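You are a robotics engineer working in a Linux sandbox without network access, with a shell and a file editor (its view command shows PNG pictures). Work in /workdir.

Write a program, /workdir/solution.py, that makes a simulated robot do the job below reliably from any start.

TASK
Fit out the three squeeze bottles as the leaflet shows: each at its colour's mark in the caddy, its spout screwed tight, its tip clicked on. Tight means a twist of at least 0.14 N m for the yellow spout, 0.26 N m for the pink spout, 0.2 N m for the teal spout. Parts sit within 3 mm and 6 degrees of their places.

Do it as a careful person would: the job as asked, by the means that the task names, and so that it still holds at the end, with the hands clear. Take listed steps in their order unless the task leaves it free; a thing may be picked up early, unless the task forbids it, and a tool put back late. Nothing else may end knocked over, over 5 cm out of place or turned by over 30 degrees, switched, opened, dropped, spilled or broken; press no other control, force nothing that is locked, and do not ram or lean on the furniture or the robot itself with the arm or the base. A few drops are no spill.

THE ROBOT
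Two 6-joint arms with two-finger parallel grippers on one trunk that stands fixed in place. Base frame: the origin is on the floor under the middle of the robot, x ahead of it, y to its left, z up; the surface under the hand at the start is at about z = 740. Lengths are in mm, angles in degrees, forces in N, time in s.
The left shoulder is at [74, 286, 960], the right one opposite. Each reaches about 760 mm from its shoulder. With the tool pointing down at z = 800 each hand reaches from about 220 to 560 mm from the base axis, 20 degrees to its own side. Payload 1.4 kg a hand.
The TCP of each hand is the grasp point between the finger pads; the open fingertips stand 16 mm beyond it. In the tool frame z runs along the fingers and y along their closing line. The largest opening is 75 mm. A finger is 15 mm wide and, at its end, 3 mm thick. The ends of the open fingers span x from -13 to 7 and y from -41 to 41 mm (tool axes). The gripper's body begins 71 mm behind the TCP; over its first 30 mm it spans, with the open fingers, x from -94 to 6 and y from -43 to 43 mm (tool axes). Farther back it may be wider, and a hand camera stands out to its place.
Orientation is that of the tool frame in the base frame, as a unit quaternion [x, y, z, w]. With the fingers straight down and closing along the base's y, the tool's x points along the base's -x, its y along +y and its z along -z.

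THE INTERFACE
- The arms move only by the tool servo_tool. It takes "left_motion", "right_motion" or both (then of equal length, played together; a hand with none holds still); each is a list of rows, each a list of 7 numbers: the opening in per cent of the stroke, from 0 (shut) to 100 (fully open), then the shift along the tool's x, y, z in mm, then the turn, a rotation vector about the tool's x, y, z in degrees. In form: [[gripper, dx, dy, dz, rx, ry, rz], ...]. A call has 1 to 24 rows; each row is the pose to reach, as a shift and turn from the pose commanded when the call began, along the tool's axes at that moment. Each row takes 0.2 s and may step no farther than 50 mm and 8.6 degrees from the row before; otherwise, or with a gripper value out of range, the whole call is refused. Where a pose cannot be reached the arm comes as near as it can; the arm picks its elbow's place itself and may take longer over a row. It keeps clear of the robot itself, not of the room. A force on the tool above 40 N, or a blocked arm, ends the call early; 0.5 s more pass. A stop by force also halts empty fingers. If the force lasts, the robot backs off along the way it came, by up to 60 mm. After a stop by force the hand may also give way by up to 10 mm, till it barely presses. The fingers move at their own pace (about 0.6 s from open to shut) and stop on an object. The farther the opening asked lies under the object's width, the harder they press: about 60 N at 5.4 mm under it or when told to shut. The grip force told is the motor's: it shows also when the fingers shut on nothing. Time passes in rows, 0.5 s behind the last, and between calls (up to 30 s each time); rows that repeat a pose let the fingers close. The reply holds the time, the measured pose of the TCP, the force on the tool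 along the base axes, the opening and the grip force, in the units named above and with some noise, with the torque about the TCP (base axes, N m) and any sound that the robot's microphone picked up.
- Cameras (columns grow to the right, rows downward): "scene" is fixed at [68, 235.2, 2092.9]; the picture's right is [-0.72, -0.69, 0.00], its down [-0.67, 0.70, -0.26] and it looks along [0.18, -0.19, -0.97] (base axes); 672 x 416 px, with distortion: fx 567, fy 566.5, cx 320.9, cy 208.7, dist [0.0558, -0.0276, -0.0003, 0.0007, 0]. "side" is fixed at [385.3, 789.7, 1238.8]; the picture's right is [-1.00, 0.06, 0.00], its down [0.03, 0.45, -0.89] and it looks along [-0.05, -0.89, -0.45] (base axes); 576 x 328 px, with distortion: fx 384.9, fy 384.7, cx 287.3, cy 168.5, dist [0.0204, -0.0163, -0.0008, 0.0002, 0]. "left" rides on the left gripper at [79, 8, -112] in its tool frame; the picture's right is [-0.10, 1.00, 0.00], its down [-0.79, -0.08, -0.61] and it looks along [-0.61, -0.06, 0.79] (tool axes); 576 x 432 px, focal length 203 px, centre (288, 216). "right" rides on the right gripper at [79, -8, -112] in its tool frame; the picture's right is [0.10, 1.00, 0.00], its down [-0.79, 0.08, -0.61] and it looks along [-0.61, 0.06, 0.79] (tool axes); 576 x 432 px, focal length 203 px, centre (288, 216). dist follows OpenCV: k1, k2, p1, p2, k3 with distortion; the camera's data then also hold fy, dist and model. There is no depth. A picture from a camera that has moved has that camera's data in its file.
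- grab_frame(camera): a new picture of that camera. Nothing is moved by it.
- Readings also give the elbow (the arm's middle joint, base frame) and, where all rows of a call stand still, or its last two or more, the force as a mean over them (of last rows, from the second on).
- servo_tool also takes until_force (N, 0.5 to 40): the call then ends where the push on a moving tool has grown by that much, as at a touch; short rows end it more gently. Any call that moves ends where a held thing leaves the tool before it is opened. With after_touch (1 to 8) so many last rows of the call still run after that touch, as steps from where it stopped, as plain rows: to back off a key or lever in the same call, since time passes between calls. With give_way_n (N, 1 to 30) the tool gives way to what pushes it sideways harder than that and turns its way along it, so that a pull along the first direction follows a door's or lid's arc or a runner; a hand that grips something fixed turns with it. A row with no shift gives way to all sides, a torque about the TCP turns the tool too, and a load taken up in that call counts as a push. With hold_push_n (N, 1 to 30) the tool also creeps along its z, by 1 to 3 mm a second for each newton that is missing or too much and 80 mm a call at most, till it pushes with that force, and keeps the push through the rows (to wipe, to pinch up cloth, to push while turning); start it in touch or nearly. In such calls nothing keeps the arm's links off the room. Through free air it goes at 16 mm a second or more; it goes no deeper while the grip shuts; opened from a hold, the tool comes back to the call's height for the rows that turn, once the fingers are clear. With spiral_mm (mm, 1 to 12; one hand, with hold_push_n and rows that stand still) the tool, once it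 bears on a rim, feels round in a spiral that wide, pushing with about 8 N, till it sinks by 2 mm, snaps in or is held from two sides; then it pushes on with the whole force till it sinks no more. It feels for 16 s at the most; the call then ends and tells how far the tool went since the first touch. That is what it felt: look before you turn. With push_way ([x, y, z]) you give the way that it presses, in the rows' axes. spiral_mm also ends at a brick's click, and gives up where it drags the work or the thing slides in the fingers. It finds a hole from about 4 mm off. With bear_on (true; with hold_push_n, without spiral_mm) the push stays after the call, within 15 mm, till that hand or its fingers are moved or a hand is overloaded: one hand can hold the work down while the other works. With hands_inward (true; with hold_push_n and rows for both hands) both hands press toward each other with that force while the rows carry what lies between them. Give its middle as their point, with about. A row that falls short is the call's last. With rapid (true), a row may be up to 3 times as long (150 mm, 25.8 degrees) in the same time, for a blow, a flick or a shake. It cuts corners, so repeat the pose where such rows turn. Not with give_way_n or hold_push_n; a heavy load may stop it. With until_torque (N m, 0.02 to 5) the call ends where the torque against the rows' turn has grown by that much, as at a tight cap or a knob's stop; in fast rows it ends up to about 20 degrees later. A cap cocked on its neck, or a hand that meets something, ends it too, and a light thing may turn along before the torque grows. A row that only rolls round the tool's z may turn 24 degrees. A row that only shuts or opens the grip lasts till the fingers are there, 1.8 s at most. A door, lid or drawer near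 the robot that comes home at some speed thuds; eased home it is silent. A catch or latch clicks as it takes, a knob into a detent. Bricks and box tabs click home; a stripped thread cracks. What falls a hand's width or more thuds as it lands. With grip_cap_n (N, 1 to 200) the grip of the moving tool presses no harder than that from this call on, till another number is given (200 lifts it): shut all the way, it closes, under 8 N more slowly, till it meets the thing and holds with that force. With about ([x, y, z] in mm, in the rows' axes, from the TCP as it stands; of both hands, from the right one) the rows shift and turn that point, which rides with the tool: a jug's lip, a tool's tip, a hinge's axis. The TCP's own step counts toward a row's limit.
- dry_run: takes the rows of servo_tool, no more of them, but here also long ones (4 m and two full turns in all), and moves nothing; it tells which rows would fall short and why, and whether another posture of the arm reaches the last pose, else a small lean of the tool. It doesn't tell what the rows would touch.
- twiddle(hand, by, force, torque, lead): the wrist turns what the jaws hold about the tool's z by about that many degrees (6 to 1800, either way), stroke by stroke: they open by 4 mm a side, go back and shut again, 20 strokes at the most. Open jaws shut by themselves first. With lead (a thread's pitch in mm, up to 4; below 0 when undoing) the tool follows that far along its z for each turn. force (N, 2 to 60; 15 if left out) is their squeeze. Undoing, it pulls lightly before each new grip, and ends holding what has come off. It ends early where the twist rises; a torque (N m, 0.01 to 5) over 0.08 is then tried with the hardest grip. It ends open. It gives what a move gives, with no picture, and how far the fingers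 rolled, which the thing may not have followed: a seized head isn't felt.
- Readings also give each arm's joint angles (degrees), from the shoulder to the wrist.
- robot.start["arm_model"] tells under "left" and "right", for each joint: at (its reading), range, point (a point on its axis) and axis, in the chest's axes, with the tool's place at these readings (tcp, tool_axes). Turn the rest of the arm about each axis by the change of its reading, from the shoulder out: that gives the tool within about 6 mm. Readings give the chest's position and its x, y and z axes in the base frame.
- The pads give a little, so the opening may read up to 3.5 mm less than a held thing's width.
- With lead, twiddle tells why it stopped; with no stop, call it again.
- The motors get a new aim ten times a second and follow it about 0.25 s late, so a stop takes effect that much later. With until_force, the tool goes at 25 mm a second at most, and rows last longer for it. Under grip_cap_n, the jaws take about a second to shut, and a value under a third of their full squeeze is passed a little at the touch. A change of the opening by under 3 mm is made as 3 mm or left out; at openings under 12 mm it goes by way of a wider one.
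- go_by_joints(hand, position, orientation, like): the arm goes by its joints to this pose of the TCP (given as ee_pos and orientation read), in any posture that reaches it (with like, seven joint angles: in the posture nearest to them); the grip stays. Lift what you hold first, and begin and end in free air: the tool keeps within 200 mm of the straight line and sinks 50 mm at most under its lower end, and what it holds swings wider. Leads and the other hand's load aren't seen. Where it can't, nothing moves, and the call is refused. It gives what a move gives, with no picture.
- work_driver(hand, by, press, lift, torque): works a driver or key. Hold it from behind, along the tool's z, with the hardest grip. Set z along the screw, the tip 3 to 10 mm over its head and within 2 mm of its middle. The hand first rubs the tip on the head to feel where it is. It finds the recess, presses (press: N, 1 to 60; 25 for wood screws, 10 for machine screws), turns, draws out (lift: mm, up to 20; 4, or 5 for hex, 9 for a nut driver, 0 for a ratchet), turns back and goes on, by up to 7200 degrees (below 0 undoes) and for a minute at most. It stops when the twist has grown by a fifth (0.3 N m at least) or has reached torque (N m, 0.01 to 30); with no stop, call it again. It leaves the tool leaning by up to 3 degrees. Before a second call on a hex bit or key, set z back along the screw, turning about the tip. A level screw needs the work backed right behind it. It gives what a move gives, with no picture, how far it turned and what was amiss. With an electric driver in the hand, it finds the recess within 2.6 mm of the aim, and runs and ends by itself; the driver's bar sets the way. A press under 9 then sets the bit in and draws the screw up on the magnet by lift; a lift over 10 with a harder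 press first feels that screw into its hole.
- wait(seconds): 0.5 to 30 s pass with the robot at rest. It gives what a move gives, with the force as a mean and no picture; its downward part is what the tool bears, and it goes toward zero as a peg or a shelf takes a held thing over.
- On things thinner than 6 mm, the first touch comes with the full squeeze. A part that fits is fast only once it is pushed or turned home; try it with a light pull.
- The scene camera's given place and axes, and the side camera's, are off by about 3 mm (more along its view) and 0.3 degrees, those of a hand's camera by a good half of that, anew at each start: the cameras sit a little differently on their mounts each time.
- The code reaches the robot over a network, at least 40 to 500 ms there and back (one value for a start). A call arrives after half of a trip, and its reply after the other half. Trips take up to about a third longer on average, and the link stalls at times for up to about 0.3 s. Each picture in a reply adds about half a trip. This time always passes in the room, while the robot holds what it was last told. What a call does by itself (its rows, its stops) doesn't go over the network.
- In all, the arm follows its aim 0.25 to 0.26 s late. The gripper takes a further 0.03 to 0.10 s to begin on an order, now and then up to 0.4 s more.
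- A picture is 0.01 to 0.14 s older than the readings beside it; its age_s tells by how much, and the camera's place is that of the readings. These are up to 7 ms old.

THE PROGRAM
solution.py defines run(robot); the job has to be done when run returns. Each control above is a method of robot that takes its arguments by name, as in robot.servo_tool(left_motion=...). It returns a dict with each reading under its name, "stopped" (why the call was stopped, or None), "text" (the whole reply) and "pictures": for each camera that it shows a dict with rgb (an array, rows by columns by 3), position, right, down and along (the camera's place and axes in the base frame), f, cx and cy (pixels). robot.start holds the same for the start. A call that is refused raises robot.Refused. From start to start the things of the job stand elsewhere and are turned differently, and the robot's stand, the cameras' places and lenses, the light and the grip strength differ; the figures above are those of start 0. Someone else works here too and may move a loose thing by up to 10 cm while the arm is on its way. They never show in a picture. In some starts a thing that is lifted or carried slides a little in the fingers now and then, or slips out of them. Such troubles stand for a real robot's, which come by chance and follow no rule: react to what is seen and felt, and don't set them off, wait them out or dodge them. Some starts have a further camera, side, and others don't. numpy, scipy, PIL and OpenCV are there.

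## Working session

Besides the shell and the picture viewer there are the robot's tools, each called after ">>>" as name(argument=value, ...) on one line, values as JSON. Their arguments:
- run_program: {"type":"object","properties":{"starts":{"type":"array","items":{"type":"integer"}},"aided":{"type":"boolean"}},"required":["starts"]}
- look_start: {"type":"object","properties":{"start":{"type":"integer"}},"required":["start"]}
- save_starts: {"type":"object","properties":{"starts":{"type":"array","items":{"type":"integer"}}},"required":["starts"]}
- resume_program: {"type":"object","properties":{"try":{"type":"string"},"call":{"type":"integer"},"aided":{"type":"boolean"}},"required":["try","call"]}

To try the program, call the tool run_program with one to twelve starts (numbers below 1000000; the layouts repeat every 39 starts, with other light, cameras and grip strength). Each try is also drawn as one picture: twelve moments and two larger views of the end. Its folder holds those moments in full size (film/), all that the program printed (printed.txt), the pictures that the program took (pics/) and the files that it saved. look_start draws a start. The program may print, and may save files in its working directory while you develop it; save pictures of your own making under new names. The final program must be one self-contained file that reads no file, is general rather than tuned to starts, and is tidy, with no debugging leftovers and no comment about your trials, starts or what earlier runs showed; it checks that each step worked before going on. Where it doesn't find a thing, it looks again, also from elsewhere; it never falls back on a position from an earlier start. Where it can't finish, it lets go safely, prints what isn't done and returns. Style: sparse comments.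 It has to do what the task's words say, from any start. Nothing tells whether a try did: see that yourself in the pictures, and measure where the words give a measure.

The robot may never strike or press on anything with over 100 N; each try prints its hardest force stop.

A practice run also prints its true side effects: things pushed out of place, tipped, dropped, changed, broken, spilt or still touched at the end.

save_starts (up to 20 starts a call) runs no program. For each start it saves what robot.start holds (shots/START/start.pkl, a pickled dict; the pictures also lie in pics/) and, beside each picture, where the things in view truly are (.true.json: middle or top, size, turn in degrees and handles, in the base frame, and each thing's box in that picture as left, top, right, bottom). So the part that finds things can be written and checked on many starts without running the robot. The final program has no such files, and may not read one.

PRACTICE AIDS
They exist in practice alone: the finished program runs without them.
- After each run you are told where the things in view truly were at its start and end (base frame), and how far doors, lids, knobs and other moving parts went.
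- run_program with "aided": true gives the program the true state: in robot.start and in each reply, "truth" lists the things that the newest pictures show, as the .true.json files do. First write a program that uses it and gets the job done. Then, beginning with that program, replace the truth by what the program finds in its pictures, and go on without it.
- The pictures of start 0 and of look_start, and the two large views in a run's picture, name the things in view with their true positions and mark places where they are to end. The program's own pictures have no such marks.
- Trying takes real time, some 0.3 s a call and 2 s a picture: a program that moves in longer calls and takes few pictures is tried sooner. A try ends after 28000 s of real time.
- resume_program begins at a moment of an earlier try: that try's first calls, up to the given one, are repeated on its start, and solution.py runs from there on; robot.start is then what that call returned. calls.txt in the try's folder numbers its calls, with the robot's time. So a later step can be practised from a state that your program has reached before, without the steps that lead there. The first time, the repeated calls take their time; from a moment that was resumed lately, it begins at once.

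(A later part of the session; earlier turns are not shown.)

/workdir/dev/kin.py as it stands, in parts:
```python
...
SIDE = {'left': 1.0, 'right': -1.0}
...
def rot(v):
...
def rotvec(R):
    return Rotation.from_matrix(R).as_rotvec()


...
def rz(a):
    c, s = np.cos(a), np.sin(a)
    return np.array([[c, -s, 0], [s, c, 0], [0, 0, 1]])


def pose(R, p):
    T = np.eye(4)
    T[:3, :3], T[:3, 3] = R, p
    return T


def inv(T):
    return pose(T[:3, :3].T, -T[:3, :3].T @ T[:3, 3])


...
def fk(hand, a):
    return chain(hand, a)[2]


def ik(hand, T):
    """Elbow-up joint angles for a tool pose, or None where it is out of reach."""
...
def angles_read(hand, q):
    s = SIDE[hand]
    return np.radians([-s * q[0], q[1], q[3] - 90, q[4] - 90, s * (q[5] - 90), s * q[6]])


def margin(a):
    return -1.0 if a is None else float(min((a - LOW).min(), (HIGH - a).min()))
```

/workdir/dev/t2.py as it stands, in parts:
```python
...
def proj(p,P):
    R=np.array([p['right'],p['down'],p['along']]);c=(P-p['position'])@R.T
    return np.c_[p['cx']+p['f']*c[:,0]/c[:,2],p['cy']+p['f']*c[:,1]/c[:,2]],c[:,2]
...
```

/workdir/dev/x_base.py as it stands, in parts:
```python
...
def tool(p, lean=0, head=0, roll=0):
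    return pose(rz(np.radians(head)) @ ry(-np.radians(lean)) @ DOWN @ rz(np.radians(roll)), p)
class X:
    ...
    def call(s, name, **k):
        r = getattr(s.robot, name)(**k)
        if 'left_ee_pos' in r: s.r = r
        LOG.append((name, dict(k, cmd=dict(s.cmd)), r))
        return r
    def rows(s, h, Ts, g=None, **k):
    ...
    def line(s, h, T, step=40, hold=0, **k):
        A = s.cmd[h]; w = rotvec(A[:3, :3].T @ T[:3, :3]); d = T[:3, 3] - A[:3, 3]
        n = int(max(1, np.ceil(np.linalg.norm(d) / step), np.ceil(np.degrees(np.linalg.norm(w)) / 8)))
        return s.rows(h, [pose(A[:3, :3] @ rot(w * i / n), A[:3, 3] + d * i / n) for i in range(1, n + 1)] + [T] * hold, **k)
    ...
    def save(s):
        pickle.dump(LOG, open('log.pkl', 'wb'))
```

View /workdir/v1.png

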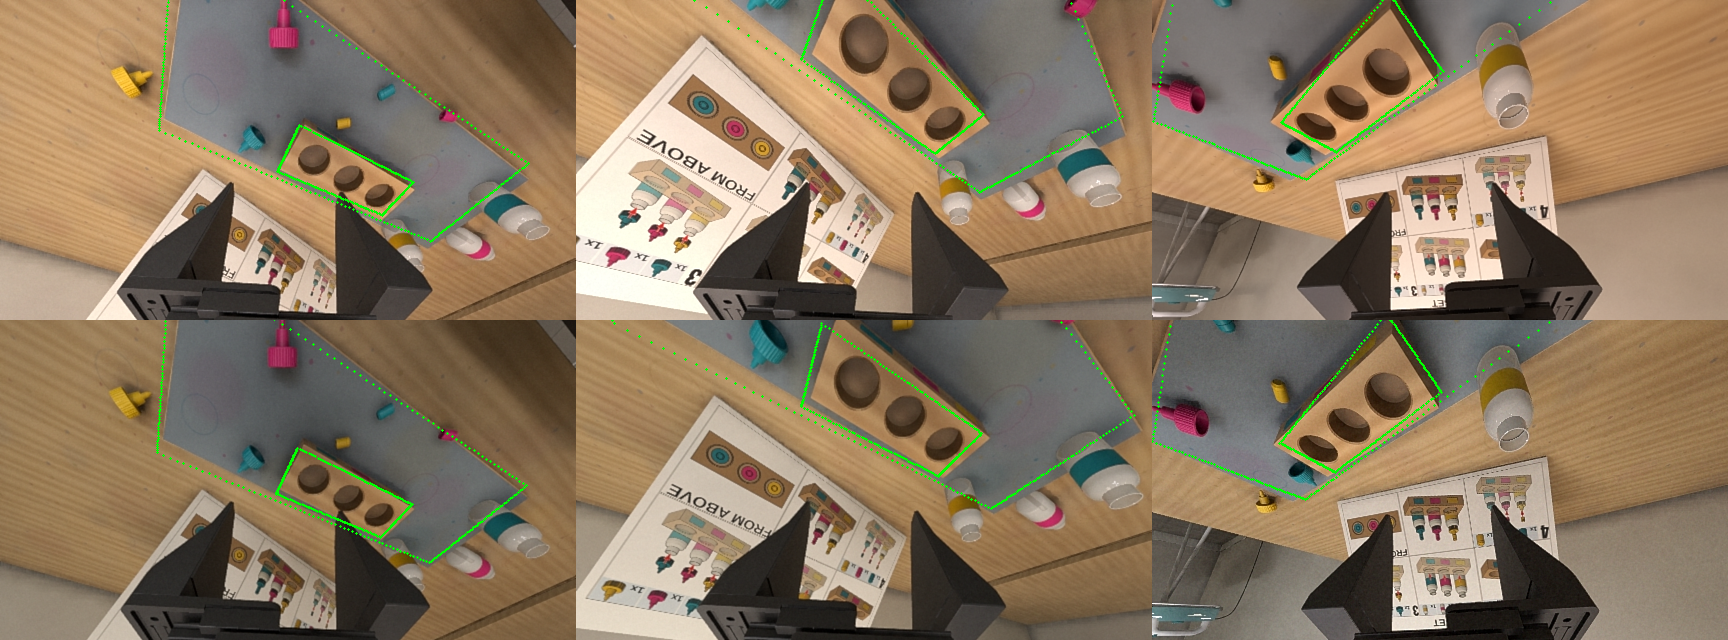

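View /workdir/v2.png

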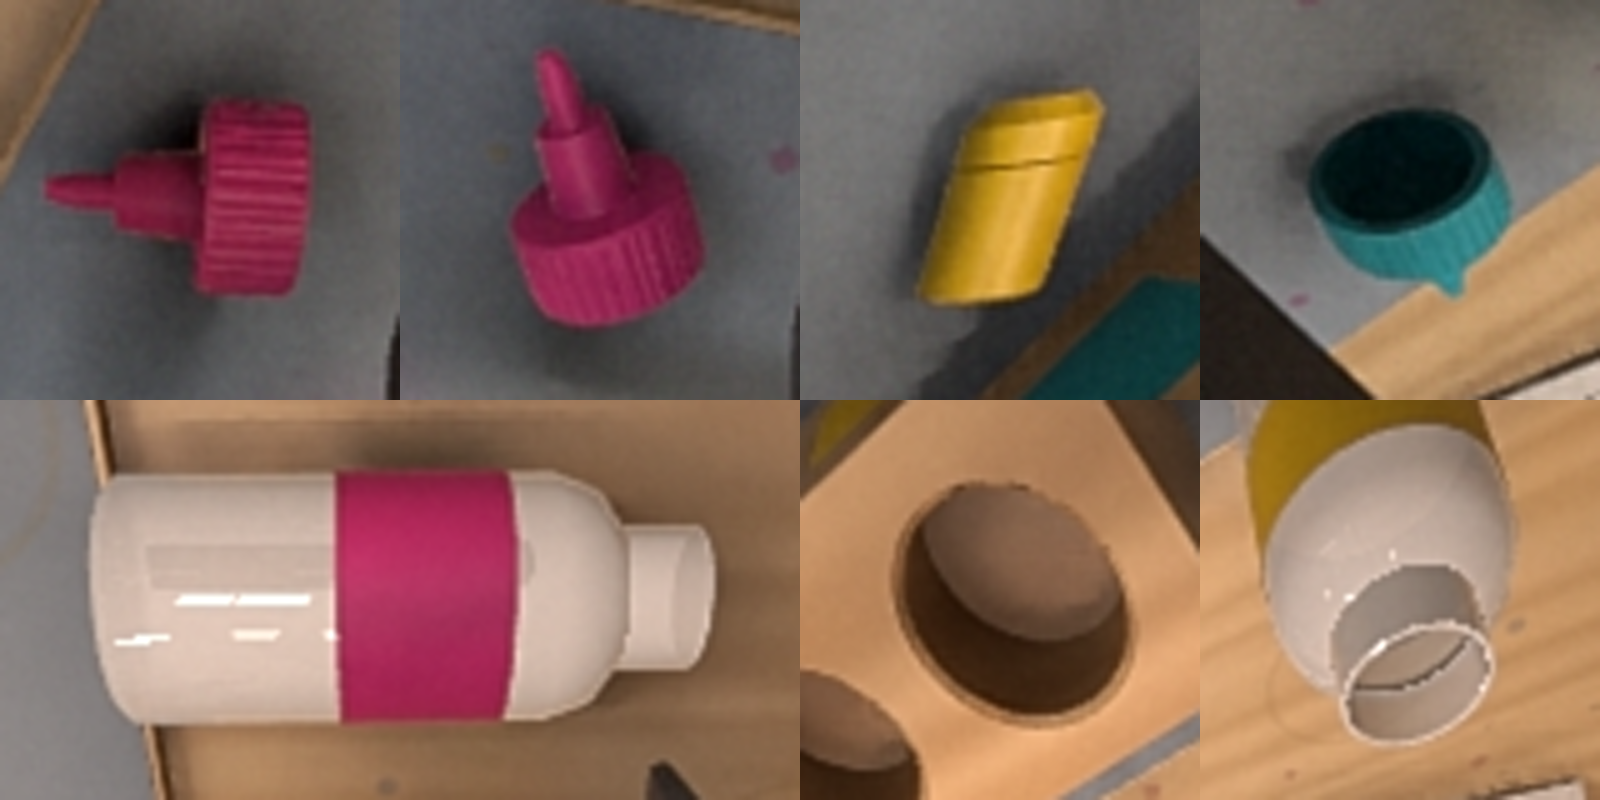

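```bash
cd /workdir/dev; cat > v0.py <<'E'
from kin import *
import cv2,pickle
np.set_printoptions(precision=2,suppress=True,linewidth=170)
class Shot:
    def __init__(s,p):
        s.rgb=p['rgb'];I=cv2.GaussianBlur(p['rgb'].astype(np.float32),(0,0),0.6)
        R,G,B=I[...,0],I[...,1],I[...,2]
        s.maps={'gm':2*G-R-B,'br':B-R,'red':R.copy()}
        U,_,V=np.linalg.svd(np.array([p['right'],p['down'],p['along']]).T)
        s.T=pose(U@V,p['position']);s.T0=s.T.copy();s.f=p['f'];s.c=np.array([p['cx'],p['cy']])
        dark=(I.max(2)<75)&(I.max(2)-I.min(2)<22)
        dark=cv2.morphologyEx(dark.astype(np.uint8),cv2.MORPH_OPEN,np.ones((3,3)))
        s.blocked=cv2.dilate(dark,np.ones((7,7)))
    def proj(s,P,T=None):
        T=s.T if T is None else T
        c=(P-T[:3,3])@T[:3,:3]
        return s.c+s.f*c[:,:2]/np.maximum(c[:,2:],1),c[:,2]
def seg(A,B,out,n):
    t=(np.arange(n)+.5)/n
    A,B=np.array(A,float),np.array(B,float)
    return A+t[:,None]*(B-A),np.tile((B-A)/np.linalg.norm(B-A),(n,1)),np.tile(out,(n,1))
def rect(a,b,z,step):
    o=[seg([a,-b,z],[a,b,z],[1,0,0],int(2*b/step)),seg([-a,-b,z],[-a,b,z],[-1,0,0],int(2*b/step)),seg([-a,b,z],[a,b,z],[0,1,0],int(2*a/step)),seg([-a,-b,z],[a,-b,z],[0,-1,0],int(2*a/step))]
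    return [np.vstack(k) for k in zip(*o)]
def ring(c,r,n,sign):
    t=np.arange(n)*2*np.pi/n;e=np.c_[np.cos(t),np.sin(t),0*t]
    return [np.array(c)+r*e,np.c_[-e[:,1],e[:,0],0*t],sign*e]
def place(T,m): return m[0]@T[:3,:3].T+T[:3,3],m[1]@T[:3,:3].T,m[2]@T[:3,:3].T
def edges(s,m,key,W,thr):
    P,Tn,O=m
    uv,d=s.proj(P);t=s.proj(P+Tn*.1)[0]-uv;o=s.proj(P+O*.1)[0]-uv
    n=np.c_[t[:,1],-t[:,0]];n/=np.linalg.norm(n,axis=1,keepdims=True)+1e-9;n*=np.sign((n*o).sum(1))[:,None]
    ss=np.arange(-W-1,W+1.01,.5)
    xy=(uv[:,None]+ss[None,:,None]*n[:,None]).astype(np.float32)
    v=cv2.remap(s.maps[key],xy[...,0],xy[...,1],cv2.INTER_LINEAR,borderMode=cv2.BORDER_REPLICATE)
    b=cv2.remap(s.blocked,xy[...,0],xy[...,1],cv2.INTER_NEAREST,borderValue=1)
    g=v[:,:-4]-v[:,4:]
    sc=g*(b[:,2:-2]==0)*np.exp(-.5*(ss[2:-2]/W)**2)
    k=sc[:,1:-1].argmax(1)+1;i=np.arange(len(P))
    a,c,e=g[i,k-1],g[i,k],g[i,k+1]
    ok=(d>20)&(sc[i,k]>thr)&(c>=a)&(c>=e)
    off=ss[2:-2][k]+.25*(a-e)/np.minimum(a-2*c+e,-1e-6)
    return P[ok],(uv+off[:,None]*n)[ok],n[ok],ok
def fit(s,models,Ws=(20,12,8,4,3,2.5)):
    for W in Ws:
        E=[edges(s,m,key,W,thr) for m,key,thr in models]
        P,q,n=[np.vstack([e[j] for e in E]) for j in range(3)]
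        for it in range(4):
            r=((s.proj(P)[0]-q)*n).sum(1)
            J=np.zeros((len(P),6))
            for j in range(6):
                dx=np.zeros(6);dx[j]=1e-2 if j<3 else 1e-4
                J[:,j]=(((s.proj(P,s.T@pose(rot(dx[3:]),dx[:3]))[0]-q)*n).sum(1)-r)/dx[j]
            w=1/(1+(r/(W/6))**2)**2/(W/6)**2
            D=inv(s.T0)@s.T;x=np.r_[D[:3,3],rotvec(D[:3,:3])];Pr=np.diag(1/np.r_[[8]*3,[.05]*3]**2)*4
            H=J.T@(J*w[:,None])+Pr
            dx=-np.linalg.solve(H,J.T@(w*r)+Pr@x)
            s.T=s.T@pose(rot(dx[3:]),dx[:3])
    s.cov=np.linalg.inv(H);s.E=E
    return r,[len(e[0]) for e in E]
def truth(r,name):
    return next(t for t in r['truth'] if t['name']==name)
def flat(t): return pose(rz(np.radians(t['yaw'])),t['centre'][:2]+[0])
def show(s,models):
    im=cv2.resize(s.rgb[:,:,::-1],None,fx=1,fy=1)
    for m,_,_ in models:
        uv,d=s.proj(m[0])
        for u in uv[d>20]: cv2.circle(im,(int(round(u[0])),int(round(u[1]))),0,(0,255,0),-1)
    return im
E
cat > t3.py <<'E'
from v0 import *
import sys
out=[];res=[]
for run in ['004_start0','004_start39']:
  L=pickle.load(open(f'../runs/{run}/log.pkl','rb'))
  B=flat(truth(L[0][2],'bottle board'));C=flat(truth(L[0][2],'bottle caddy'))
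  M=[(place(B,rect(280,100,749,5)),'br',15),(place(C,rect(100,36,785,4)),'red',10)]+[(place(C,ring([x,0,785],23,30,-1)),'red',15) for x in(-60,0,60)]
  last=None
  for n,k,r in L:
    if 'left_ee_pos' in r: last=r
    if n!='grab_frame' or k['camera'] not in SIDE: continue
    h=k['camera'];s=Shot(r['pictures'][h]);e,cnt=fit(s,M)
    Tm=pose(Rotation.from_quat(last[h+'_orientation']).as_matrix(),last[h+'_ee_pos'])
    X=inv(Tm)@s.T0;Tt=s.T@inv(X)
    a=ik(h,Tm);b=ik(h,Tt)
    print(h[0],np.degrees(a).round(),'dq',np.degrees(b-a),'dp',(Tt-Tm)[:3,3].round(1),'med%.2f'%np.median(abs(e)),sum(cnt),np.sqrt(np.diag(s.cov))[:3].max().round(1))
    out.append(show(s,M)[:320])
cv2.imwrite('../v1.png',np.vstack([np.hstack([out[j] for j in k]) for k in[(1,4,7),(13,24,26)]]))
E
python3 t3.py
```

```text
r [  8.   5.  15. -18.   0.  -8.] dq [ 2.69  0.2  -2.07  2.26 -2.44  0.86] dp [-1.   3.6  8.3] med0.13 285 0.9
r [ 24.  27. -13. -14.   1.  -5.] dq [ 1.02  1.76 -3.15  2.04 -1.74  2.3 ] dp [4.1 1.3 2.7] med0.15 325 0.5
r [ 30.  25.  -9. -16.   1.  49.] dq [ 1.51 -0.18 -0.82  0.98 -2.43  1.81] dp [0.6 1.9 6.2] med0.16 279 0.8
r [ 19.  24.  -7. -16.   1. -59.] dq [ 3.04 -1.61  1.63 -1.11 -3.84  0.16] dp [-6.5  5.4  0.1] med0.22 281 0.5
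r [ 33.  26.  -9. -36.  -2.  -4.] dq [ 1.56  0.72 -1.79  1.37 -2.92  2.22] dp [0.7 2.2 3.5] med0.35 259 0.5
r [ 18.  19.  21. -39.  -1. -18.] dq [ 1.55  0.26 -0.81  1.   -2.01  2.13] dp [-0.5  0.2  1.9] med0.15 223 0.5
r [ 18.  17.  36. -52.  -1. -18.] dq [ 1.71 -1.02  1.02 -0.69 -2.33  1.91] dp [-1.9 -1.5  0.5] med0.13 179 0.4
r [ 12.  10.  45. -54.  -1. -81.] dq [ 1.49 -1.12  0.97 -0.61 -2.12  2.34] dp [-4.1 -1.2 -0.2] med0.09 128 0.3
r [ 38.  32.   7. -40.  -0. -12.] dq [ 1.51  0.28 -0.89  0.67 -2.62  1.82] dp [1.1 1.2 1.6] med0.09 205 0.4
r [ 38.  32.   7. -40.  -0. -12.] dq [ 1.56  0.27 -0.89  0.75 -2.71  1.83] dp [0.9 1.  1.8] med0.10 207 0.4
r [ 25.  35. -10. -26.  -0. -36.] dq [ 1.95 -1.2   1.72 -1.9  -3.18  1.71] dp [-1.8  2.3 -0.9] med0.21 269 0.3
r [ 32.  37. -11. -25.  -0.  35.] dq [ 1.85 -2.85  3.38 -2.1  -3.19  1.54] dp [-3.7  0.3  6.2] med0.08 228 0.5
r [ 33.  18.  19. -58. -20. -41.] dq [ 1.56  0.22 -0.   -0.29 -3.16  2.15] dp [-0.1  0.2  0.8] med0.15 173 0.3
r [ 36. -12.  58. -69. -33. -52.] dq [ 1.82 -0.36  0.29  0.19 -2.83  1.88] dp [-1.4 -2.1  2.8] med0.14 206 0.4
r [ -3. -23.  65. -59. -13. -38.] dq [ 1.88 -1.7   1.09 -0.05 -2.18  1.71] dp [-3.7 -1.6  0.2] med0.06 118 0.6
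r [ -22.  -18.   63.  -46.   -1. -100.] dq [-0.79  0.54 -0.82  1.18 -0.95  4.25] dp [-4.9 -2.9  1. ] med0.06 52 3.8
r [ 13.  -9.  39. -22.  12. -55.] dq [ 1.08 -0.85 -0.13  0.25 -1.86  2.41] dp [-2.1 -3.7  0.7] med0.12 242 1.1
r [ 17. -32.  39.  -7.   3. -60.] dq [ 6.44 -1.38  0.53 -0.29 -3.   -3.77] dp [-4.7  3.2 -2.4] med0.24 263 0.9
l [-22.   9.  10. -18.   1.   3.] dq [ 0.56 -0.4   1.55 -1.28 -2.19  3.15] dp [-3.8 -5.1 -4.7] med0.11 163 1.8
l [-30.  24.  -8. -16.   0. -49.] dq [ 0.18  1.6  -3.69  4.23  2.43  4.72] dp [-1.3  7.2  8.9] med0.27 320 1.0
l [-19.  24.  -7. -16.   0.  58.] dq [-0.15 -1.97  1.37  1.1   1.99  4.29] dp [-6.   5.6  5.2] med0.07 204 0.7
l [-20.  17.  14. -30.   1.  20.] dq [ 1.12  0.8  -1.91  3.26  1.38  3.34] dp [-0.3  7.8  5. ] med0.16 212 0.6
l [ -7.  15.  17. -51.   2.   7.] dq [ 0.16 -0.18 -0.34  1.8   1.22  4.  ] dp [-4.8  2.1  1.7] med0.10 121 0.9
l [ -2.  35.   4. -39.   1.   2.] dq [ 0.37  0.31 -0.33 -0.04  0.39  3.34] dp [ 1.7  0.9 -0.8] med0.12 68 2.9
l [ -0.  17.  35. -80.   1.   0.] dq [ 1.67  0.77 -0.35  0.61 -1.64  2.09] dp [-1.9  4.3 -3.7] med0.05 30 3.9
l [-34.  17.   6. -53.   2.   3.] dq [ 0.32 -0.61  1.61 -0.02  1.76  3.58] dp [-3.3  8.  -4.8] med0.19 277 0.7
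l [-41.  58. -45. -13.   1.   2.] dq [ 0.72  4.18 -8.48  6.97  1.93  3.79] dp [3.7 8.  4.4] med0.12 234 0.3
l [-46.  51. -29. -20.   0. -63.] dq [ 1.11  3.8  -6.93  6.54  1.75  3.06] dp [ 5.6 12.3  3.1] med0.12 190 0.4
l [-49.  37.   8. -43.   0.   9.] dq [ 0.96  0.41 -0.7   2.38  2.02  3.56] dp [ 2.8 10.3  1.7] med0.04 136 1.0
l [-45.  26.  -8. -16.   0.   5.] dq [ 0.33  0.75 -2.07  3.44  1.87  4.01] dp [-0.5  6.5  6.1] med0.11 303 0.7
r [  8.   4.  15. -19.   1.  -8.] dq [ 2.39  0.11 -2.45  2.23 -2.3   0.95] dp [ 1.  3. 10.] med0.15 292 0.9
r [ 24.  27. -13. -15.   1.  -5.] dq [ 1.92  0.59 -2.51  1.47 -2.67  1.29] dp [2.4 4.5 6.8] med0.17 301 0.7
r [ 30.  26.  -9. -15.   1.  49.] dq [ 2.17 -2.52  1.9  -0.84 -3.35  0.9 ] dp [-3.7  1.4  8.9] med0.18 255 1.0
r [ 19.  24.  -7. -16.   0. -58.] dq [ 3.04 -1.52  1.02 -1.   -3.98 -0.14] dp [-4.1  6.1  2.1] med0.31 269 0.6
r [ 32.  25.  -9. -34.  -2. -10.] dq [ 1.28  0.79 -2.32  1.52 -2.69  2.3 ] dp [2.9 1.6 5.3] med0.35 265 0.5
r [ 18.  16.  25. -38.   0. -24.] dq [ 1.92 -0.88  0.02 -0.09 -2.59  1.25] dp [0.6 0.8 3. ] med0.27 209 0.4
r [ 20.  14.  40. -51.   0. -26.] dq [ 1.16 -1.28  1.19 -1.52 -2.56  1.98] dp [ 1.7 -3.9 -0.4] med0.17 153 0.6
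r [ 14.   5.  50. -52.   0. -90.] dq [ 1.46 -1.32  0.41 -0.29 -2.31  2.17] dp [-0.9 -1.4  1.7] med0.10 110 0.3
r [ 36.  29.  12. -40.   1. -27.] dq [ 1.68  0.56 -1.8   0.93 -2.9   1.33] dp [3.8 3.3 2.5] med0.07 203 0.3
r [ 36.  29.  12. -40.   1. -27.] dq [ 1.71  0.57 -1.83  0.96 -2.91  1.31] dp [3.7 3.5 2.5] med0.09 210 0.3
r [ 20.  29.   5. -30.   1. -50.] dq [ 1.65  0.21 -0.96  0.07 -2.8   1.41] dp [2.3 2.  0.7] med0.29 233 0.4
r [ 28.  30.  -1. -28.   1.  21.] dq [ 1.66 -2.94  2.89 -2.13 -3.11  1.45] dp [-1.6 -0.8  6.1] med0.07 262 0.5
r [ 32.  15.  22. -49. -24. -59.] dq [ 1.3  -0.87 -0.06  0.27 -2.32  2.2 ] dp [-0.6 -0.   6.6] med0.18 172 0.5
r [ 48.  -8.  52. -44. -37. -88.] dq [ 2.05  0.26 -0.46  0.74 -2.84  0.77] dp [1.4 0.6 4.4] med0.11 204 0.4
r [ 43. -20.  60. -39. -31. -90.] dq [ 1.85  1.86 -1.33 -0.01 -2.88  1.26] dp [6.3 1.6 3.4] med0.10 138 1.0
r [ 42. -20.  60. -39. -31. -91.] dq [ 2.56 -0.23 -0.    0.34 -2.81  0.68] dp [ 1.4 -0.3  3.1] med0.10 170 0.6
r [ 42. -20.  60. -39. -31. -92.] dq [ 2.62 -0.17 -0.1   0.47 -2.8   0.58] dp [ 1.3 -0.1  3.3] med0.11 169 0.6
r [ 42. -20.  60. -39. -31. -92.] dq [ 2.7  -0.09 -0.09  0.47 -2.85  0.41] dp [ 1.3 -0.   3.2] med0.12 159 0.6
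l [-22.   8.  11. -18.   0.   3.] dq [-0.45  0.31 -2.2   4.12  2.07  4.62] dp [-6.2  3.1 10. ] med0.14 305 0.9
l [-30.  23.  -7. -17.   0. -49.] dq [ 0.91  0.94 -2.61  3.77  1.72  3.66] dp [-2.1 11.   7.8] med0.37 330 1.0
l [-19.  24.  -7. -16.   1.  58.] dq [-0.47  0.5  -2.16  3.57  1.66  4.52] dp [-2.6  1.2  6.3] med0.20 212 0.7
l [-19.  17.  14. -30.   0.  20.] dq [ 0.58  0.4  -1.31  3.09  1.03  3.4 ] dp [-3.7  5.   4.9] med0.13 248 0.6
l [ -7.  15.  17. -50.   2.   7.] dq [-0.2  -0.14 -0.36  2.11  1.16  4.09] dp [-6.4 -0.2  1.4] med0.23 146 0.8
l [ -2.  35.   3. -39.   0.   2.] dq [ 0.24 -0.03  0.54 -0.71 -0.27  2.83] dp [-0.1 -1.4 -2.1] med0.13 63 3.0
l [ -0.  16.  35. -80.   1.   0.] dq [ 1.19  0.87 -0.36  0.95 -2.24  1.99] dp [-3.4 -0.4 -4.6] med0.06 33 3.9
l [-34.  17.   6. -54.   2.   3.] dq [ 0.06 -0.35 -0.24  2.64  1.87  3.84] dp [-5.9  7.6  0.2] med0.14 307 0.7
l [-41.  58. -45. -14.   1.   2.] dq [ 0.37  2.6  -5.65  5.56  2.09  3.86] dp [0.4 7.6 5.2] med0.18 234 0.3
l [-46.  52. -30. -20.   1. -63.] dq [ 0.98  2.69 -5.04  5.48  2.02  2.98] dp [ 4.  13.7  3.9] med0.19 212 0.3
l [-49.  37.   7. -43.   0.   9.] dq [ 0.36  0.79 -1.69  3.66  2.13  4.01] dp [0.1 8.1 3.6] med0.08 182 0.5
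l [-45.  26.  -8. -16.   0.   5.] dq [-0.05  0.29 -1.67  3.48  1.92  4.1 ] dp [-3.3  6.3  7.3] med0.13 303 0.8
```

View /workdir/v1.png

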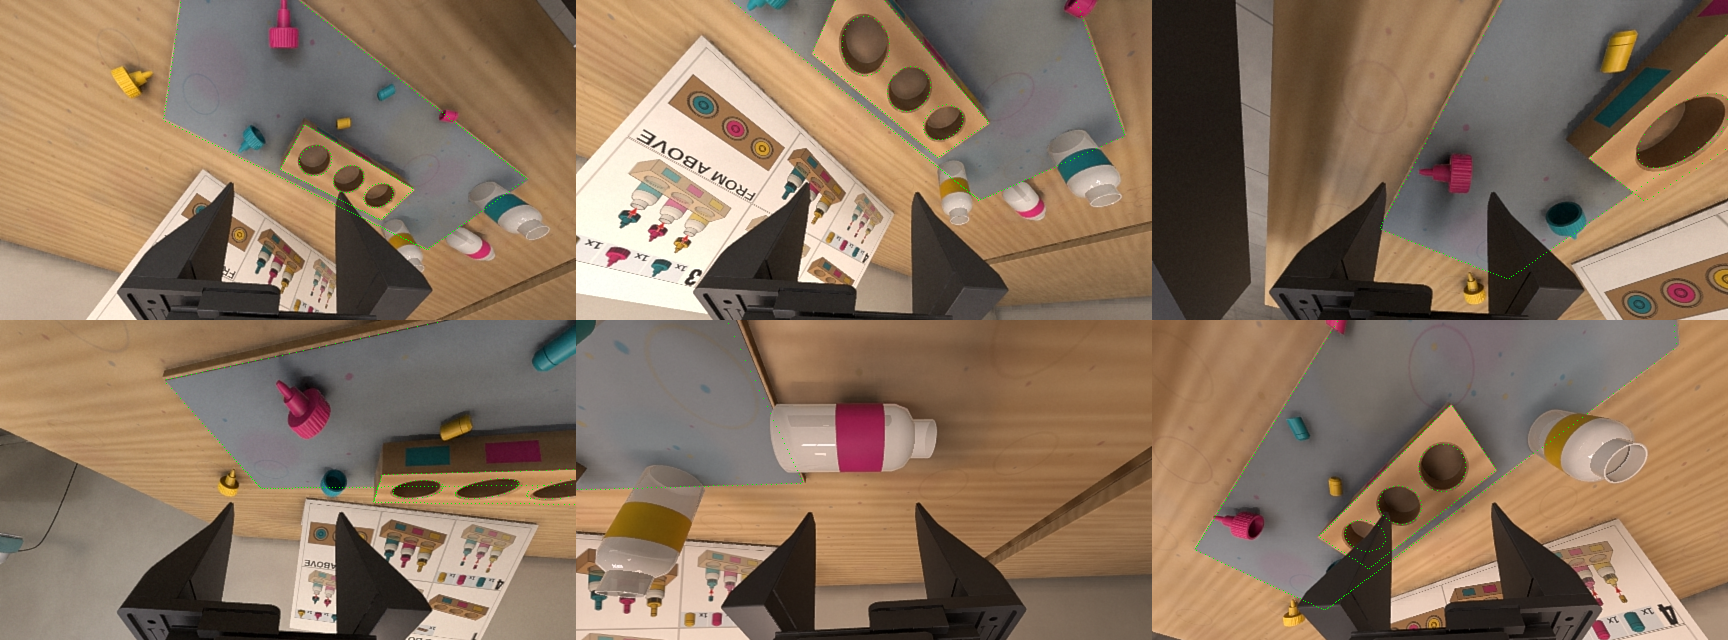

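```bash
cd /workdir/dev; cat > t4.py <<'E'
from v0 import *
import sys
from scipy.optimize import least_squares
def collect(run):
  L=pickle.load(open(f'../runs/{run}/log.pkl','rb'))
  B=flat(truth(L[0][2],'bottle board'));C=flat(truth(L[0][2],'bottle caddy'))
  M=[(place(B,rect(280,100,749,5)),'br',15),(place(C,rect(100,36,785,4)),'red',10)]+[(place(C,ring([x,0,785],23,30,-1)),'red',15) for x in(-60,0,60)]
  last=None;D={'left':[],'right':[]}
  for n,k,r in L:
    if 'left_ee_pos' in r: last=r
    if n!='grab_frame' or k['camera'] not in SIDE: continue
    h=k['camera'];s=Shot(r['pictures'][h]);e,cnt=fit(s,M)
    Tm=pose(Rotation.from_quat(last[h+'_orientation']).as_matrix(),last[h+'_ee_pos'])
    X=inv(Tm)@s.T0;Tt=s.T@inv(X)
    if sum(cnt)>140 and np.sqrt(np.diag(s.cov))[:3].max()<1.2: D[h].append(dict(Tm=Tm,Tt=Tt,X=X,a=ik(h,Tm),cmd=k['cmd'][h],f=last[h+'_wrist_force'],cov=s.cov))
  return D
if __name__=='__main__':
 for run in sys.argv[1:]:
  D=collect(run)
  for h in D:
    print(run,h,len(D[h]),D[h][0]['X'][:3,3])
    def res(x):
        o=[]
        for d in D[h]:
            T=fk(h,d['a']+np.radians(x[:6]))@pose(rot(np.radians(x[9:12])),x[6:9])
            E=inv(T)@d['Tt'];o.append(np.r_[E[:3,3],np.degrees(rotvec(E[:3,:3]))*4])
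        return np.r_[np.ravel(o),x*np.r_[[.5]*6,[.2]*3,[.3]*3]]
    s=least_squares(res,np.zeros(12));e=s.fun[:-12].reshape(-1,6);e[:,3:]/=4
    print(s.x,'rms',e.std(0))
    if run==sys.argv[1]:
      for d,ee in zip(D[h],e):
        E=inv(d['Tm'])@d['Tt'];print('  ',np.degrees(d['a']).round(),E[:3,3].round(1),np.degrees(rotvec(E[:3,:3])).round(1),ee.round(1))
E
python3 t4.py 004_start0 004_start39
```

```text
004_start0 left 7 [  78.75    6.81 -112.41]
[-0.07  1.2  -1.13  1.81  2.58  1.08  2.42  0.91 -6.27  0.95  0.15 -3.32] rms [2.77 1.96 2.2  0.5  0.53 0.29]
   [-30.  24.  -8. -16.   0. -49.] [ 7.4  0.2 -8.9] [-0.1  3.2 -4.8] [-1.5 -2.5 -2.5 -0.6 -0.1 -0.6]
   [-19.  24.  -7. -16.   0.  58.] [ 1.2  8.3 -5. ] [-1.4 -1.5 -4.1] [ 2.9  2.6 -1.9  0.6 -0.3  0.1]
   [-20.  17.  14. -30.   1.  20.] [ 0.3  7.9 -4.9] [-2.   1.5 -4.4] [-2.1  0.4  0.5  0.1  0.6 -0.1]
   [-34.  17.   6. -53.   2.   3.] [8.3 5.2 0.6] [-2.   0.8 -3.8] [ 2.1 -1.6  4.2 -0.2 -1.   0.4]
   [-41.  58. -45. -13.   1.   2.] [ 2.2  8.5 -4.4] [-2.1  2.6 -4.4] [-4.9  1.4 -1.5 -0.4  0.7 -0.1]
   [-46.  51. -29. -20.   0. -63.] [13.5  1.1 -2.9] [ 2.2  3.1 -4.1] [ 3.1  2.   1.8  0.9 -0.2  0.2]
   [-45.  26.  -8. -16.   0.   5.] [ 4.7  4.7 -6. ] [-2.1  1.9 -4.3] [ 0.4 -2.2 -0.8 -0.3  0.2  0. ]
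004_start0 right 15 [  77.99   -8.08 -112.42]
[ 1.46 -0.09 -0.41  0.23 -2.65  0.52  2.15  0.13 -0.37 -0.12 -0.04 -1.49] rms [3.14 2.15 2.25 0.52 0.72 0.29]
   [  8.   5.  15. -18.   0.  -8.] [ 1.1  3.7 -8.3] [ 2.5 -0.  -3.5] [-0.4  5.  -6.3  0.   0.7 -0.1]
   [ 24.  27. -13. -14.   1.  -5.] [-4.3 -0.1 -2.7] [ 1.8  0.5 -3.3] [-5.8 -1.5 -0.1 -0.7  1.   0.1]
   [ 30.  25.  -9. -16.   1.  49.] [-2.  -0.1 -6.2] [ 1.6  1.9 -3.3] [-1.9  0.4 -2.  -0.2  0.   0.1]
   [ 19.  24.  -7. -16.   1. -59.] [8.4 0.1 0.1] [ 1.  -3.9 -3.2] [ 5.2  0.1  0.7  0.  -1.5  0.3]
   [ 33.  26.  -9. -36.  -2.  -4.] [-2.8  1.6 -2.7] [ 2.4  0.1 -3.7] [-3.3 -1.5  0.3  0.4  0.6 -0.3]
   [ 18.  19.  21. -39.  -1. -18.] [ 0.5  0.2 -1.9] [ 2.1 -0.2 -3.7] [-0.2  0.4 -0.  -0.3  0.9 -0.2]
   [ 18.  17.  36. -52.  -1. -18.] [ 1.9 -1.5 -0.5] [ 2.  -1.4 -3.6] [ 2.  -0.3  1.1 -0.3 -0.3 -0.1]
   [ 38.  32.   7. -40.  -0. -12.] [-1.5  0.6 -1.5] [ 2.6 -0.5 -3.3] [-2.3 -0.7  0.7  0.2  0.4  0.1]
   [ 38.  32.   7. -40.  -0. -12.] [-1.3  0.5 -1.8] [ 2.7 -0.4 -3.4] [-2.  -0.8  0.5  0.2  0.4  0.1]
   [ 25.  35. -10. -26.  -0. -36.] [2.2 1.9 0.9] [ 1.7 -3.  -3.6] [-0.6  0.1  2.5 -0.1 -1.2 -0.1]
   [ 32.  37. -11. -25.  -0.  35.] [ 1.2  3.5 -6.2] [ 3.5  0.5 -3.3] [ 1.8  3.1 -2.2  1.3 -0.7  0.2]
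   [ 33.  18.  19. -58. -20. -41.] [-0.2  0.1 -0.8] [ 1.6 -2.2 -3.5] [-0.5 -2.4  3.2  0.6 -0.2 -0.3]
   [ 36. -12.  58. -69. -33. -52.] [-1.4 -2.5 -2.4] [ 0.7 -2.2 -3.3] [ 1.3 -3.5  0.3  0.2  0.1 -0.4]
   [ 13.  -9.  39. -22.  12. -55.] [-0.8 -4.1 -0.9] [ 0.8 -1.9 -3.6] [-0.6 -1.4 -1.2 -0.8  0.4 -0.1]
   [ 17. -32.  39.  -7.   3. -60.] [ 5.5 -0.9  2.6] [ 0.6 -3.1 -2.7] [ 7.3  2.9  2.7 -0.5 -0.7  0.8]
004_start39 left 10 [  78.6     8.83 -112.39]
[ 0.18  1.48 -1.82  2.31  1.99  1.2   4.93 -1.8  -6.15  0.31  0.28 -2.73] rms [1.73 2.01 1.46 0.47 0.3  0.2 ]
004_start39 right 16 [  80.43   -7.81 -112.71]
[ 1.38 -0.76  0.61 -0.66 -2.56  0.4  -0.52  1.08 -2.93  0.28 -0.12 -1.49] rms [2.73 2.01 2.35 0.37 0.61 0.25]
```

```bash
cd /workdir/dev; cat >> x_base.py <<'E'
def jpath(h, a, b):
    for n in range(1, 200):
        Ts = [fk(h, a + (b - a) * i / n) for i in range(n + 1)]
        if all(np.linalg.norm(A[:3, 3] - B[:3, 3]) < 45 and np.linalg.norm(rotvec(A[:3, :3].T @ B[:3, :3])) < np.radians(8.3) for A, B in zip(Ts, Ts[1:])):
            return Ts[1:]
PARK = {h: np.radians([40 * SIDE[h], 0, 0, -10, 0, 0]) for h in SIDE}
def truth(r, name):
    return next(t for t in r['truth'] if t['name'] == name)
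E
cat > x2.py <<'E'
def run(robot):
    x = X(robot); rng = np.random.default_rng(int(robot.start['left_ee_pos'][0] * 10))
    C = np.array(truth(robot.start, 'bottle caddy')['centre'])
    def goto(h, a, hold=3):
        x.rows(h, jpath(h, ik(h, x.cmd[h]), a) + [fk(h, a)] * hold)
        if any('out of reach' in k for k in x.r): print('SHORT', x.r['text'][-300:])
    try:
        goto('left', PARK['left'], 0)
        for h in ['right', 'left']:
            n = 0
            while n < 15:
                p = np.r_[C[:2] + rng.uniform([-120, -150], [60, 150]), rng.uniform(900, 960)]
                lean = rng.choice([0, 0, 25, 45, 65]) ; head = rng.uniform(-80, 80); roll = rng.uniform(-110, 110)
                T = tool(p, lean, head, roll); a = ik(h, T)
                if margin(a) < 0.1: continue
                cam = T @ [79, 0, -112, 1]; ax = T[:3, :3] @ [-.61, 0, .79]; v = C - cam[:3]
                if v @ ax / np.linalg.norm(v) < 0.88 or v @ T[:3, :3] @ [-.79, 0, -.61] > 0: continue
                Ts = jpath(h, ik(h, x.cmd[h]), a)
                pts = np.array([[0, 0, 16, 1], [90, 0, -112, 1], [-94, 60, -71, 1], [-94, -60, -71, 1]]).T
                W = np.array([t @ pts for t in Ts])
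                if W[:, 2].min() < 875 or W[:, 0].max() > C[0] + 150 or W[:, 0].min() < 150: continue
                goto(h, a); x.call('grab_frame', camera=h); n += 1
                if n in (5, 10):
                    js = [0, 1, 2] if n == 5 else [3, 4, 5]
                    for j in js:
                        for sg in (1, -1):
                            b = a.copy(); b[j] += sg * np.radians(2.5 if j in (1, 2) else 2)
                            goto(h, b); x.call('grab_frame', camera=h)
            a = ik(h, x.cmd[h])
            for j in range(6):
                out = []
                for d in [1, 1.5, 2, 2.3, 2.6, 1, 0, -1, -1.3, -1.6] if h == 'right' else []:
                    b = a.copy(); b[j] += np.radians(d); x.rows(h, [fk(h, b)] * 2)
                    out.append(np.degrees(angles_read(h, x.r[h + '_joint angles']) - a)[j])
                    if j in (0, 2, 4, 5) and len(out) == 0: break
                if out: print(j, np.array(out))
            x.line(h, tool([300, 200 * SIDE[h], 980]))
            goto(h, PARK[h], 0)
    finally:
        x.save()
E
cat kin.py x_base.py x2.py > ../solution.py
```

```text
(no output)
```

>>> run_program(starts=[7,22,28,35], aided=true)

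```text
start 7: the program ran to its end; ended at 213 s after 174 calls; force stops 0; side effects: none; picture: runs/005_start7/film.png
truly, at the start (base frame, mm): bottle caddy middle [390.0, 85.0, 767.0], turned -95.0 degrees; yellow squeeze bottle middle [437.0, 242.0, 801.0], turned 164.0 degrees; pink squeeze bottle middle [474.0, 341.0, 801.0], turned 69.0 degrees; teal squeeze bottle middle [290.0, 303.0, 801.0], turned -15.0 degrees; yellow spout middle [319.0, -194.0, 756.0], turned 141.0 degrees; yellow tip middle [306.0, 58.0, 755.0], turned 75.0 degrees; pink spout middle [256.0, -97.0, 765.0], turned 39.0 degrees; pink tip middle [248.0, 151.0, 749.0], turned -154.0 degrees; teal spout middle [441.0, -58.0, 765.0], turned 20.0 degrees; teal tip middle [270.0, 126.0, 755.0], turned 31.0 degrees; bottle board middle [356.0, 88.0, 744.0], turned -95.0 degrees
truly, at the end (base frame, mm): bottle caddy middle [390.0, 85.0, 767.0], turned -95.0 degrees; yellow squeeze bottle middle [437.0, 242.0, 801.0], turned 164.0 degrees; pink squeeze bottle middle [474.0, 341.0, 801.0], turned 69.0 degrees; teal squeeze bottle middle [290.0, 303.0, 801.0], turned -15.0 degrees; yellow spout middle [319.0, -194.0, 756.0], turned 141.0 degrees; yellow tip middle [306.0, 58.0, 755.0], turned 75.0 degrees; pink spout middle [256.0, -97.0, 765.0], turned 39.0 degrees; pink tip middle [248.0, 151.0, 749.0], turned -154.0 degrees; teal spout middle [441.0, -58.0, 765.0], turned 20.0 degrees; teal tip middle [270.0, 126.0, 755.0], turned 31.0 degrees
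0 [ 0.92  1.12  1.72  1.92  2.22  1.52  0.52 -0.48 -0.78 -1.08]
1 [ 1.   1.   1.1  1.2  1.5  1.4  1.4  0.3  0.2 -0.3]
2 [ 0.61  1.21  1.61  2.21  2.21  2.21  1.41  0.31 -0.09 -0.29]
3 [ 0.07  0.37  0.77  0.97  1.37  1.37  0.77 -0.53 -0.53 -0.73]
4 [ 0.11  0.61  1.31  1.61  2.01  1.31  0.61  0.01 -0.59 -0.99]
5 [ 0.46  1.16  1.46  1.56  1.96  1.36  0.76 -0.24 -0.44 -1.04]

start 22: the program ran to its end; ended at 218 s after 174 calls; force stops 0; side effects: none; picture: runs/005_start22/film.png
truly, at the start (base frame, mm): bottle caddy middle [397.0, 53.0, 767.0], turned -90.0 degrees; yellow squeeze bottle middle [408.0, 218.0, 801.0], turned -90.0 degrees; pink squeeze bottle middle [518.0, 298.0, 761.0], turned -83.0 degrees; teal squeeze bottle middle [362.0, 294.0, 801.0], turned -63.0 degrees; yellow spout middle [474.0, -235.0, 752.0], turned 99.0 degrees; yellow tip middle [288.0, 4.0, 755.0], turned -57.0 degrees; pink spout middle [298.0, -103.0, 765.0], turned 23.0 degrees; pink tip middle [273.0, 82.0, 755.0], turned 13.0 degrees; teal spout middle [449.0, -119.0, 765.0], turned -83.0 degrees; teal tip middle [339.0, 48.0, 755.0], turned -4.0 degrees; bottle board middle [362.0, 54.0, 744.0], turned -90.0 degrees; bottle leaflet middle [676.0, 32.0, 873.0], turned -75.0 degrees
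truly, at the end (base frame, mm): bottle caddy middle [397.0, 53.0, 767.0], turned -90.0 degrees; yellow squeeze bottle middle [408.0, 218.0, 801.0], turned -90.0 degrees; pink squeeze bottle middle [518.0, 298.0, 761.0], turned -83.0 degrees; teal squeeze bottle middle [362.0, 294.0, 801.0], turned -63.0 degrees; yellow spout middle [474.0, -235.0, 752.0], turned 99.0 degrees; yellow tip middle [288.0, 4.0, 755.0], turned -57.0 degrees; pink spout middle [298.0, -103.0, 765.0], turned 23.0 degrees; pink tip middle [273.0, 82.0, 755.0], turned 13.0 degrees; teal spout middle [449.0, -119.0, 765.0], turned -83.0 degrees; teal tip middle [339.0, 48.0, 755.0], turned -4.0 degrees
0 [ 0.78  1.18  1.58  1.68  1.98  1.38  0.38 -0.62 -1.12 -1.22]
1 [ 1.01  1.01  1.31  1.41  1.71  1.61  1.01  0.11  0.01 -0.49]
2 [ 0.32  0.42  1.42  1.62  1.82  1.72  1.22  0.12 -0.58 -0.88]
3 [ 0.39  0.49  0.99  0.99  1.49  1.49  1.29  0.19 -0.41 -0.41]
4 [ 0.61  0.71  1.51  1.51  2.31  2.11  1.21  0.21 -0.39 -0.39]
5 [ 0.4  1.3  1.4  1.8  2.   1.9  0.8  0.  -0.6 -0.6]

start 28: the program ran to its end; ended at 226 s after 174 calls; force stops 0; side effects: none; picture: runs/005_start28/film.png
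truly, at the start (base frame, mm): bottle caddy middle [400.0, -90.0, 767.0], turned -90.0 degrees; yellow squeeze bottle middle [430.0, 70.0, 801.0], turned -159.0 degrees; pink squeeze bottle middle [399.0, 172.0, 801.0], turned 113.0 degrees; teal squeeze bottle middle [273.0, 137.0, 801.0], turned 129.0 degrees; yellow spout middle [478.0, -353.0, 756.0], turned 67.0 degrees; yellow tip middle [305.0, -160.0, 758.0], turned -90.0 degrees; pink spout middle [315.0, -221.0, 765.0], turned 170.0 degrees; pink tip middle [344.0, -4.0, 755.0], turned 2.0 degrees; teal spout middle [371.0, -302.0, 765.0], turned 47.0 degrees; teal tip middle [321.0, -119.0, 755.0], turned -20.0 degrees; bottle board middle [365.0, -90.0, 744.0], turned -90.0 degrees; bottle leaflet middle [645.0, -85.0, 873.0], turned -77.0 degrees
truly, at the end (base frame, mm): bottle caddy middle [400.0, -90.0, 767.0], turned -90.0 degrees; yellow squeeze bottle middle [430.0, 70.0, 801.0], turned -159.0 degrees; pink squeeze bottle middle [399.0, 172.0, 801.0], turned 113.0 degrees; teal squeeze bottle middle [273.0, 137.0, 801.0], turned 129.0 degrees; yellow spout middle [478.0, -353.0, 756.0], turned 67.0 degrees; yellow tip middle [305.0, -160.0, 758.0], turned -90.0 degrees; pink spout middle [315.0, -221.0, 765.0], turned 170.0 degrees; pink tip middle [344.0, -4.0, 755.0], turned 2.0 degrees; teal spout middle [371.0, -302.0, 765.0], turned 47.0 degrees; teal tip middle [321.0, -119.0, 755.0], turned -20.0 degrees
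0 [ 1.03  1.33  1.93  2.23  2.43  1.33  0.33 -0.57 -0.97 -1.07]
1 [ 0.85  0.95  1.15  1.45  1.75  1.65  0.95  0.05 -0.35 -0.55]
2 [ 0.54  0.54  1.14  1.54  1.74  1.64  0.84 -0.16 -0.66 -0.66]
3 [ 0.6  0.8  1.3  1.3  1.9  1.8  1.  -0.  -0.  -0.3]
4 [ 0.14  0.34  0.54  1.64  1.94  1.34  0.54 -0.26 -0.86 -0.86]
5 [ 0.38  0.98  1.38  1.48  1.98  1.58  0.58 -0.42 -0.72 -0.72]

start 35: the program ran to its end; ended at 206 s after 173 calls; force stops 0; side effects: none; picture: runs/005_start35/film.png
truly, at the start (base frame, mm): bottle caddy middle [450.0, 10.0, 767.0], turned -90.0 degrees; yellow squeeze bottle middle [460.0, 175.0, 801.0], turned -90.0 degrees; pink squeeze bottle middle [441.0, 270.0, 801.0], turned -108.0 degrees; teal squeeze bottle middle [367.0, 266.0, 801.0], turned 23.0 degrees; yellow spout middle [540.0, -258.0, 756.0], turned 65.0 degrees; yellow tip middle [355.0, -60.0, 758.0], turned -90.0 degrees; pink spout middle [407.0, -128.0, 765.0], turned -9.0 degrees; pink tip middle [388.0, 49.0, 755.0], turned 115.0 degrees; teal spout middle [510.0, -149.0, 765.0], turned -108.0 degrees; teal tip middle [332.0, 27.0, 755.0], turned 71.0 degrees; bottle board middle [415.0, 10.0, 744.0], turned -90.0 degrees; bottle leaflet middle [704.0, 0.0, 873.0], turned -102.0 degrees
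truly, at the end (base frame, mm): bottle caddy middle [450.0, 10.0, 767.0], turned -90.0 degrees; yellow squeeze bottle middle [460.0, 175.0, 801.0], turned -90.0 degrees; pink squeeze bottle middle [441.0, 270.0, 801.0], turned -108.0 degrees; teal squeeze bottle middle [367.0, 266.0, 801.0], turned 23.0 degrees; yellow spout middle [540.0, -258.0, 756.0], turned 65.0 degrees; yellow tip middle [355.0, -60.0, 758.0], turned -90.0 degrees; pink spout middle [407.0, -128.0, 765.0], turned -9.0 degrees; pink tip middle [388.0, 49.0, 755.0], turned 115.0 degrees; teal spout middle [510.0, -149.0, 765.0], turned -108.0 degrees; teal tip middle [332.0, 27.0, 755.0], turned 71.0 degrees
0 [ 0.77  1.17  1.57  1.87  2.17  1.37  0.37 -0.63 -0.83 -1.13]
1 [-0.25 -0.05  0.75  1.15  1.25  1.15  1.15  1.05  0.35  0.25]
2 [ 0.38  0.58  1.08  1.28  1.88  1.98  0.68 -0.22 -0.62 -0.82]
3 [ 0.47  0.77  1.27  1.57  1.87  1.47  0.47 -0.63 -0.63 -0.73]
4 [ 0.4  0.8  1.4  1.9  1.9  1.7  0.6 -0.2 -0.7 -0.7]
5 [ 0.26  0.46  1.16  1.46  2.06  1.66  0.66 -0.34 -0.34 -1.04]
```

```bash
cd /workdir; ls -l --time-style=full-iso runs/*/solution.py runs/*/printed.txt | awk '{print $7,$9}'
```

```text
02:59:34.682793233 runs/003_start0/printed.txt
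02:59:21.984214361 runs/003_start0/solution.py
03:06:36.570774286 runs/004_start0/printed.txt
03:03:29.622427275 runs/004_start0/solution.py
03:06:41.602774060 runs/004_start39/printed.txt
03:03:26.034090664 runs/004_start39/solution.py
03:15:20.578750754 runs/005_start22/printed.txt
03:12:07.016613582 runs/005_start22/solution.py
03:15:17.182750906 runs/005_start28/printed.txt
03:12:03.664866336 runs/005_start28/solution.py
03:15:13.750751060 runs/005_start35/printed.txt
03:12:05.145272654 runs/005_start35/solution.py
03:15:17.814750878 runs/005_start7/printed.txt
03:12:06.711851266 runs/005_start7/solution.py
```

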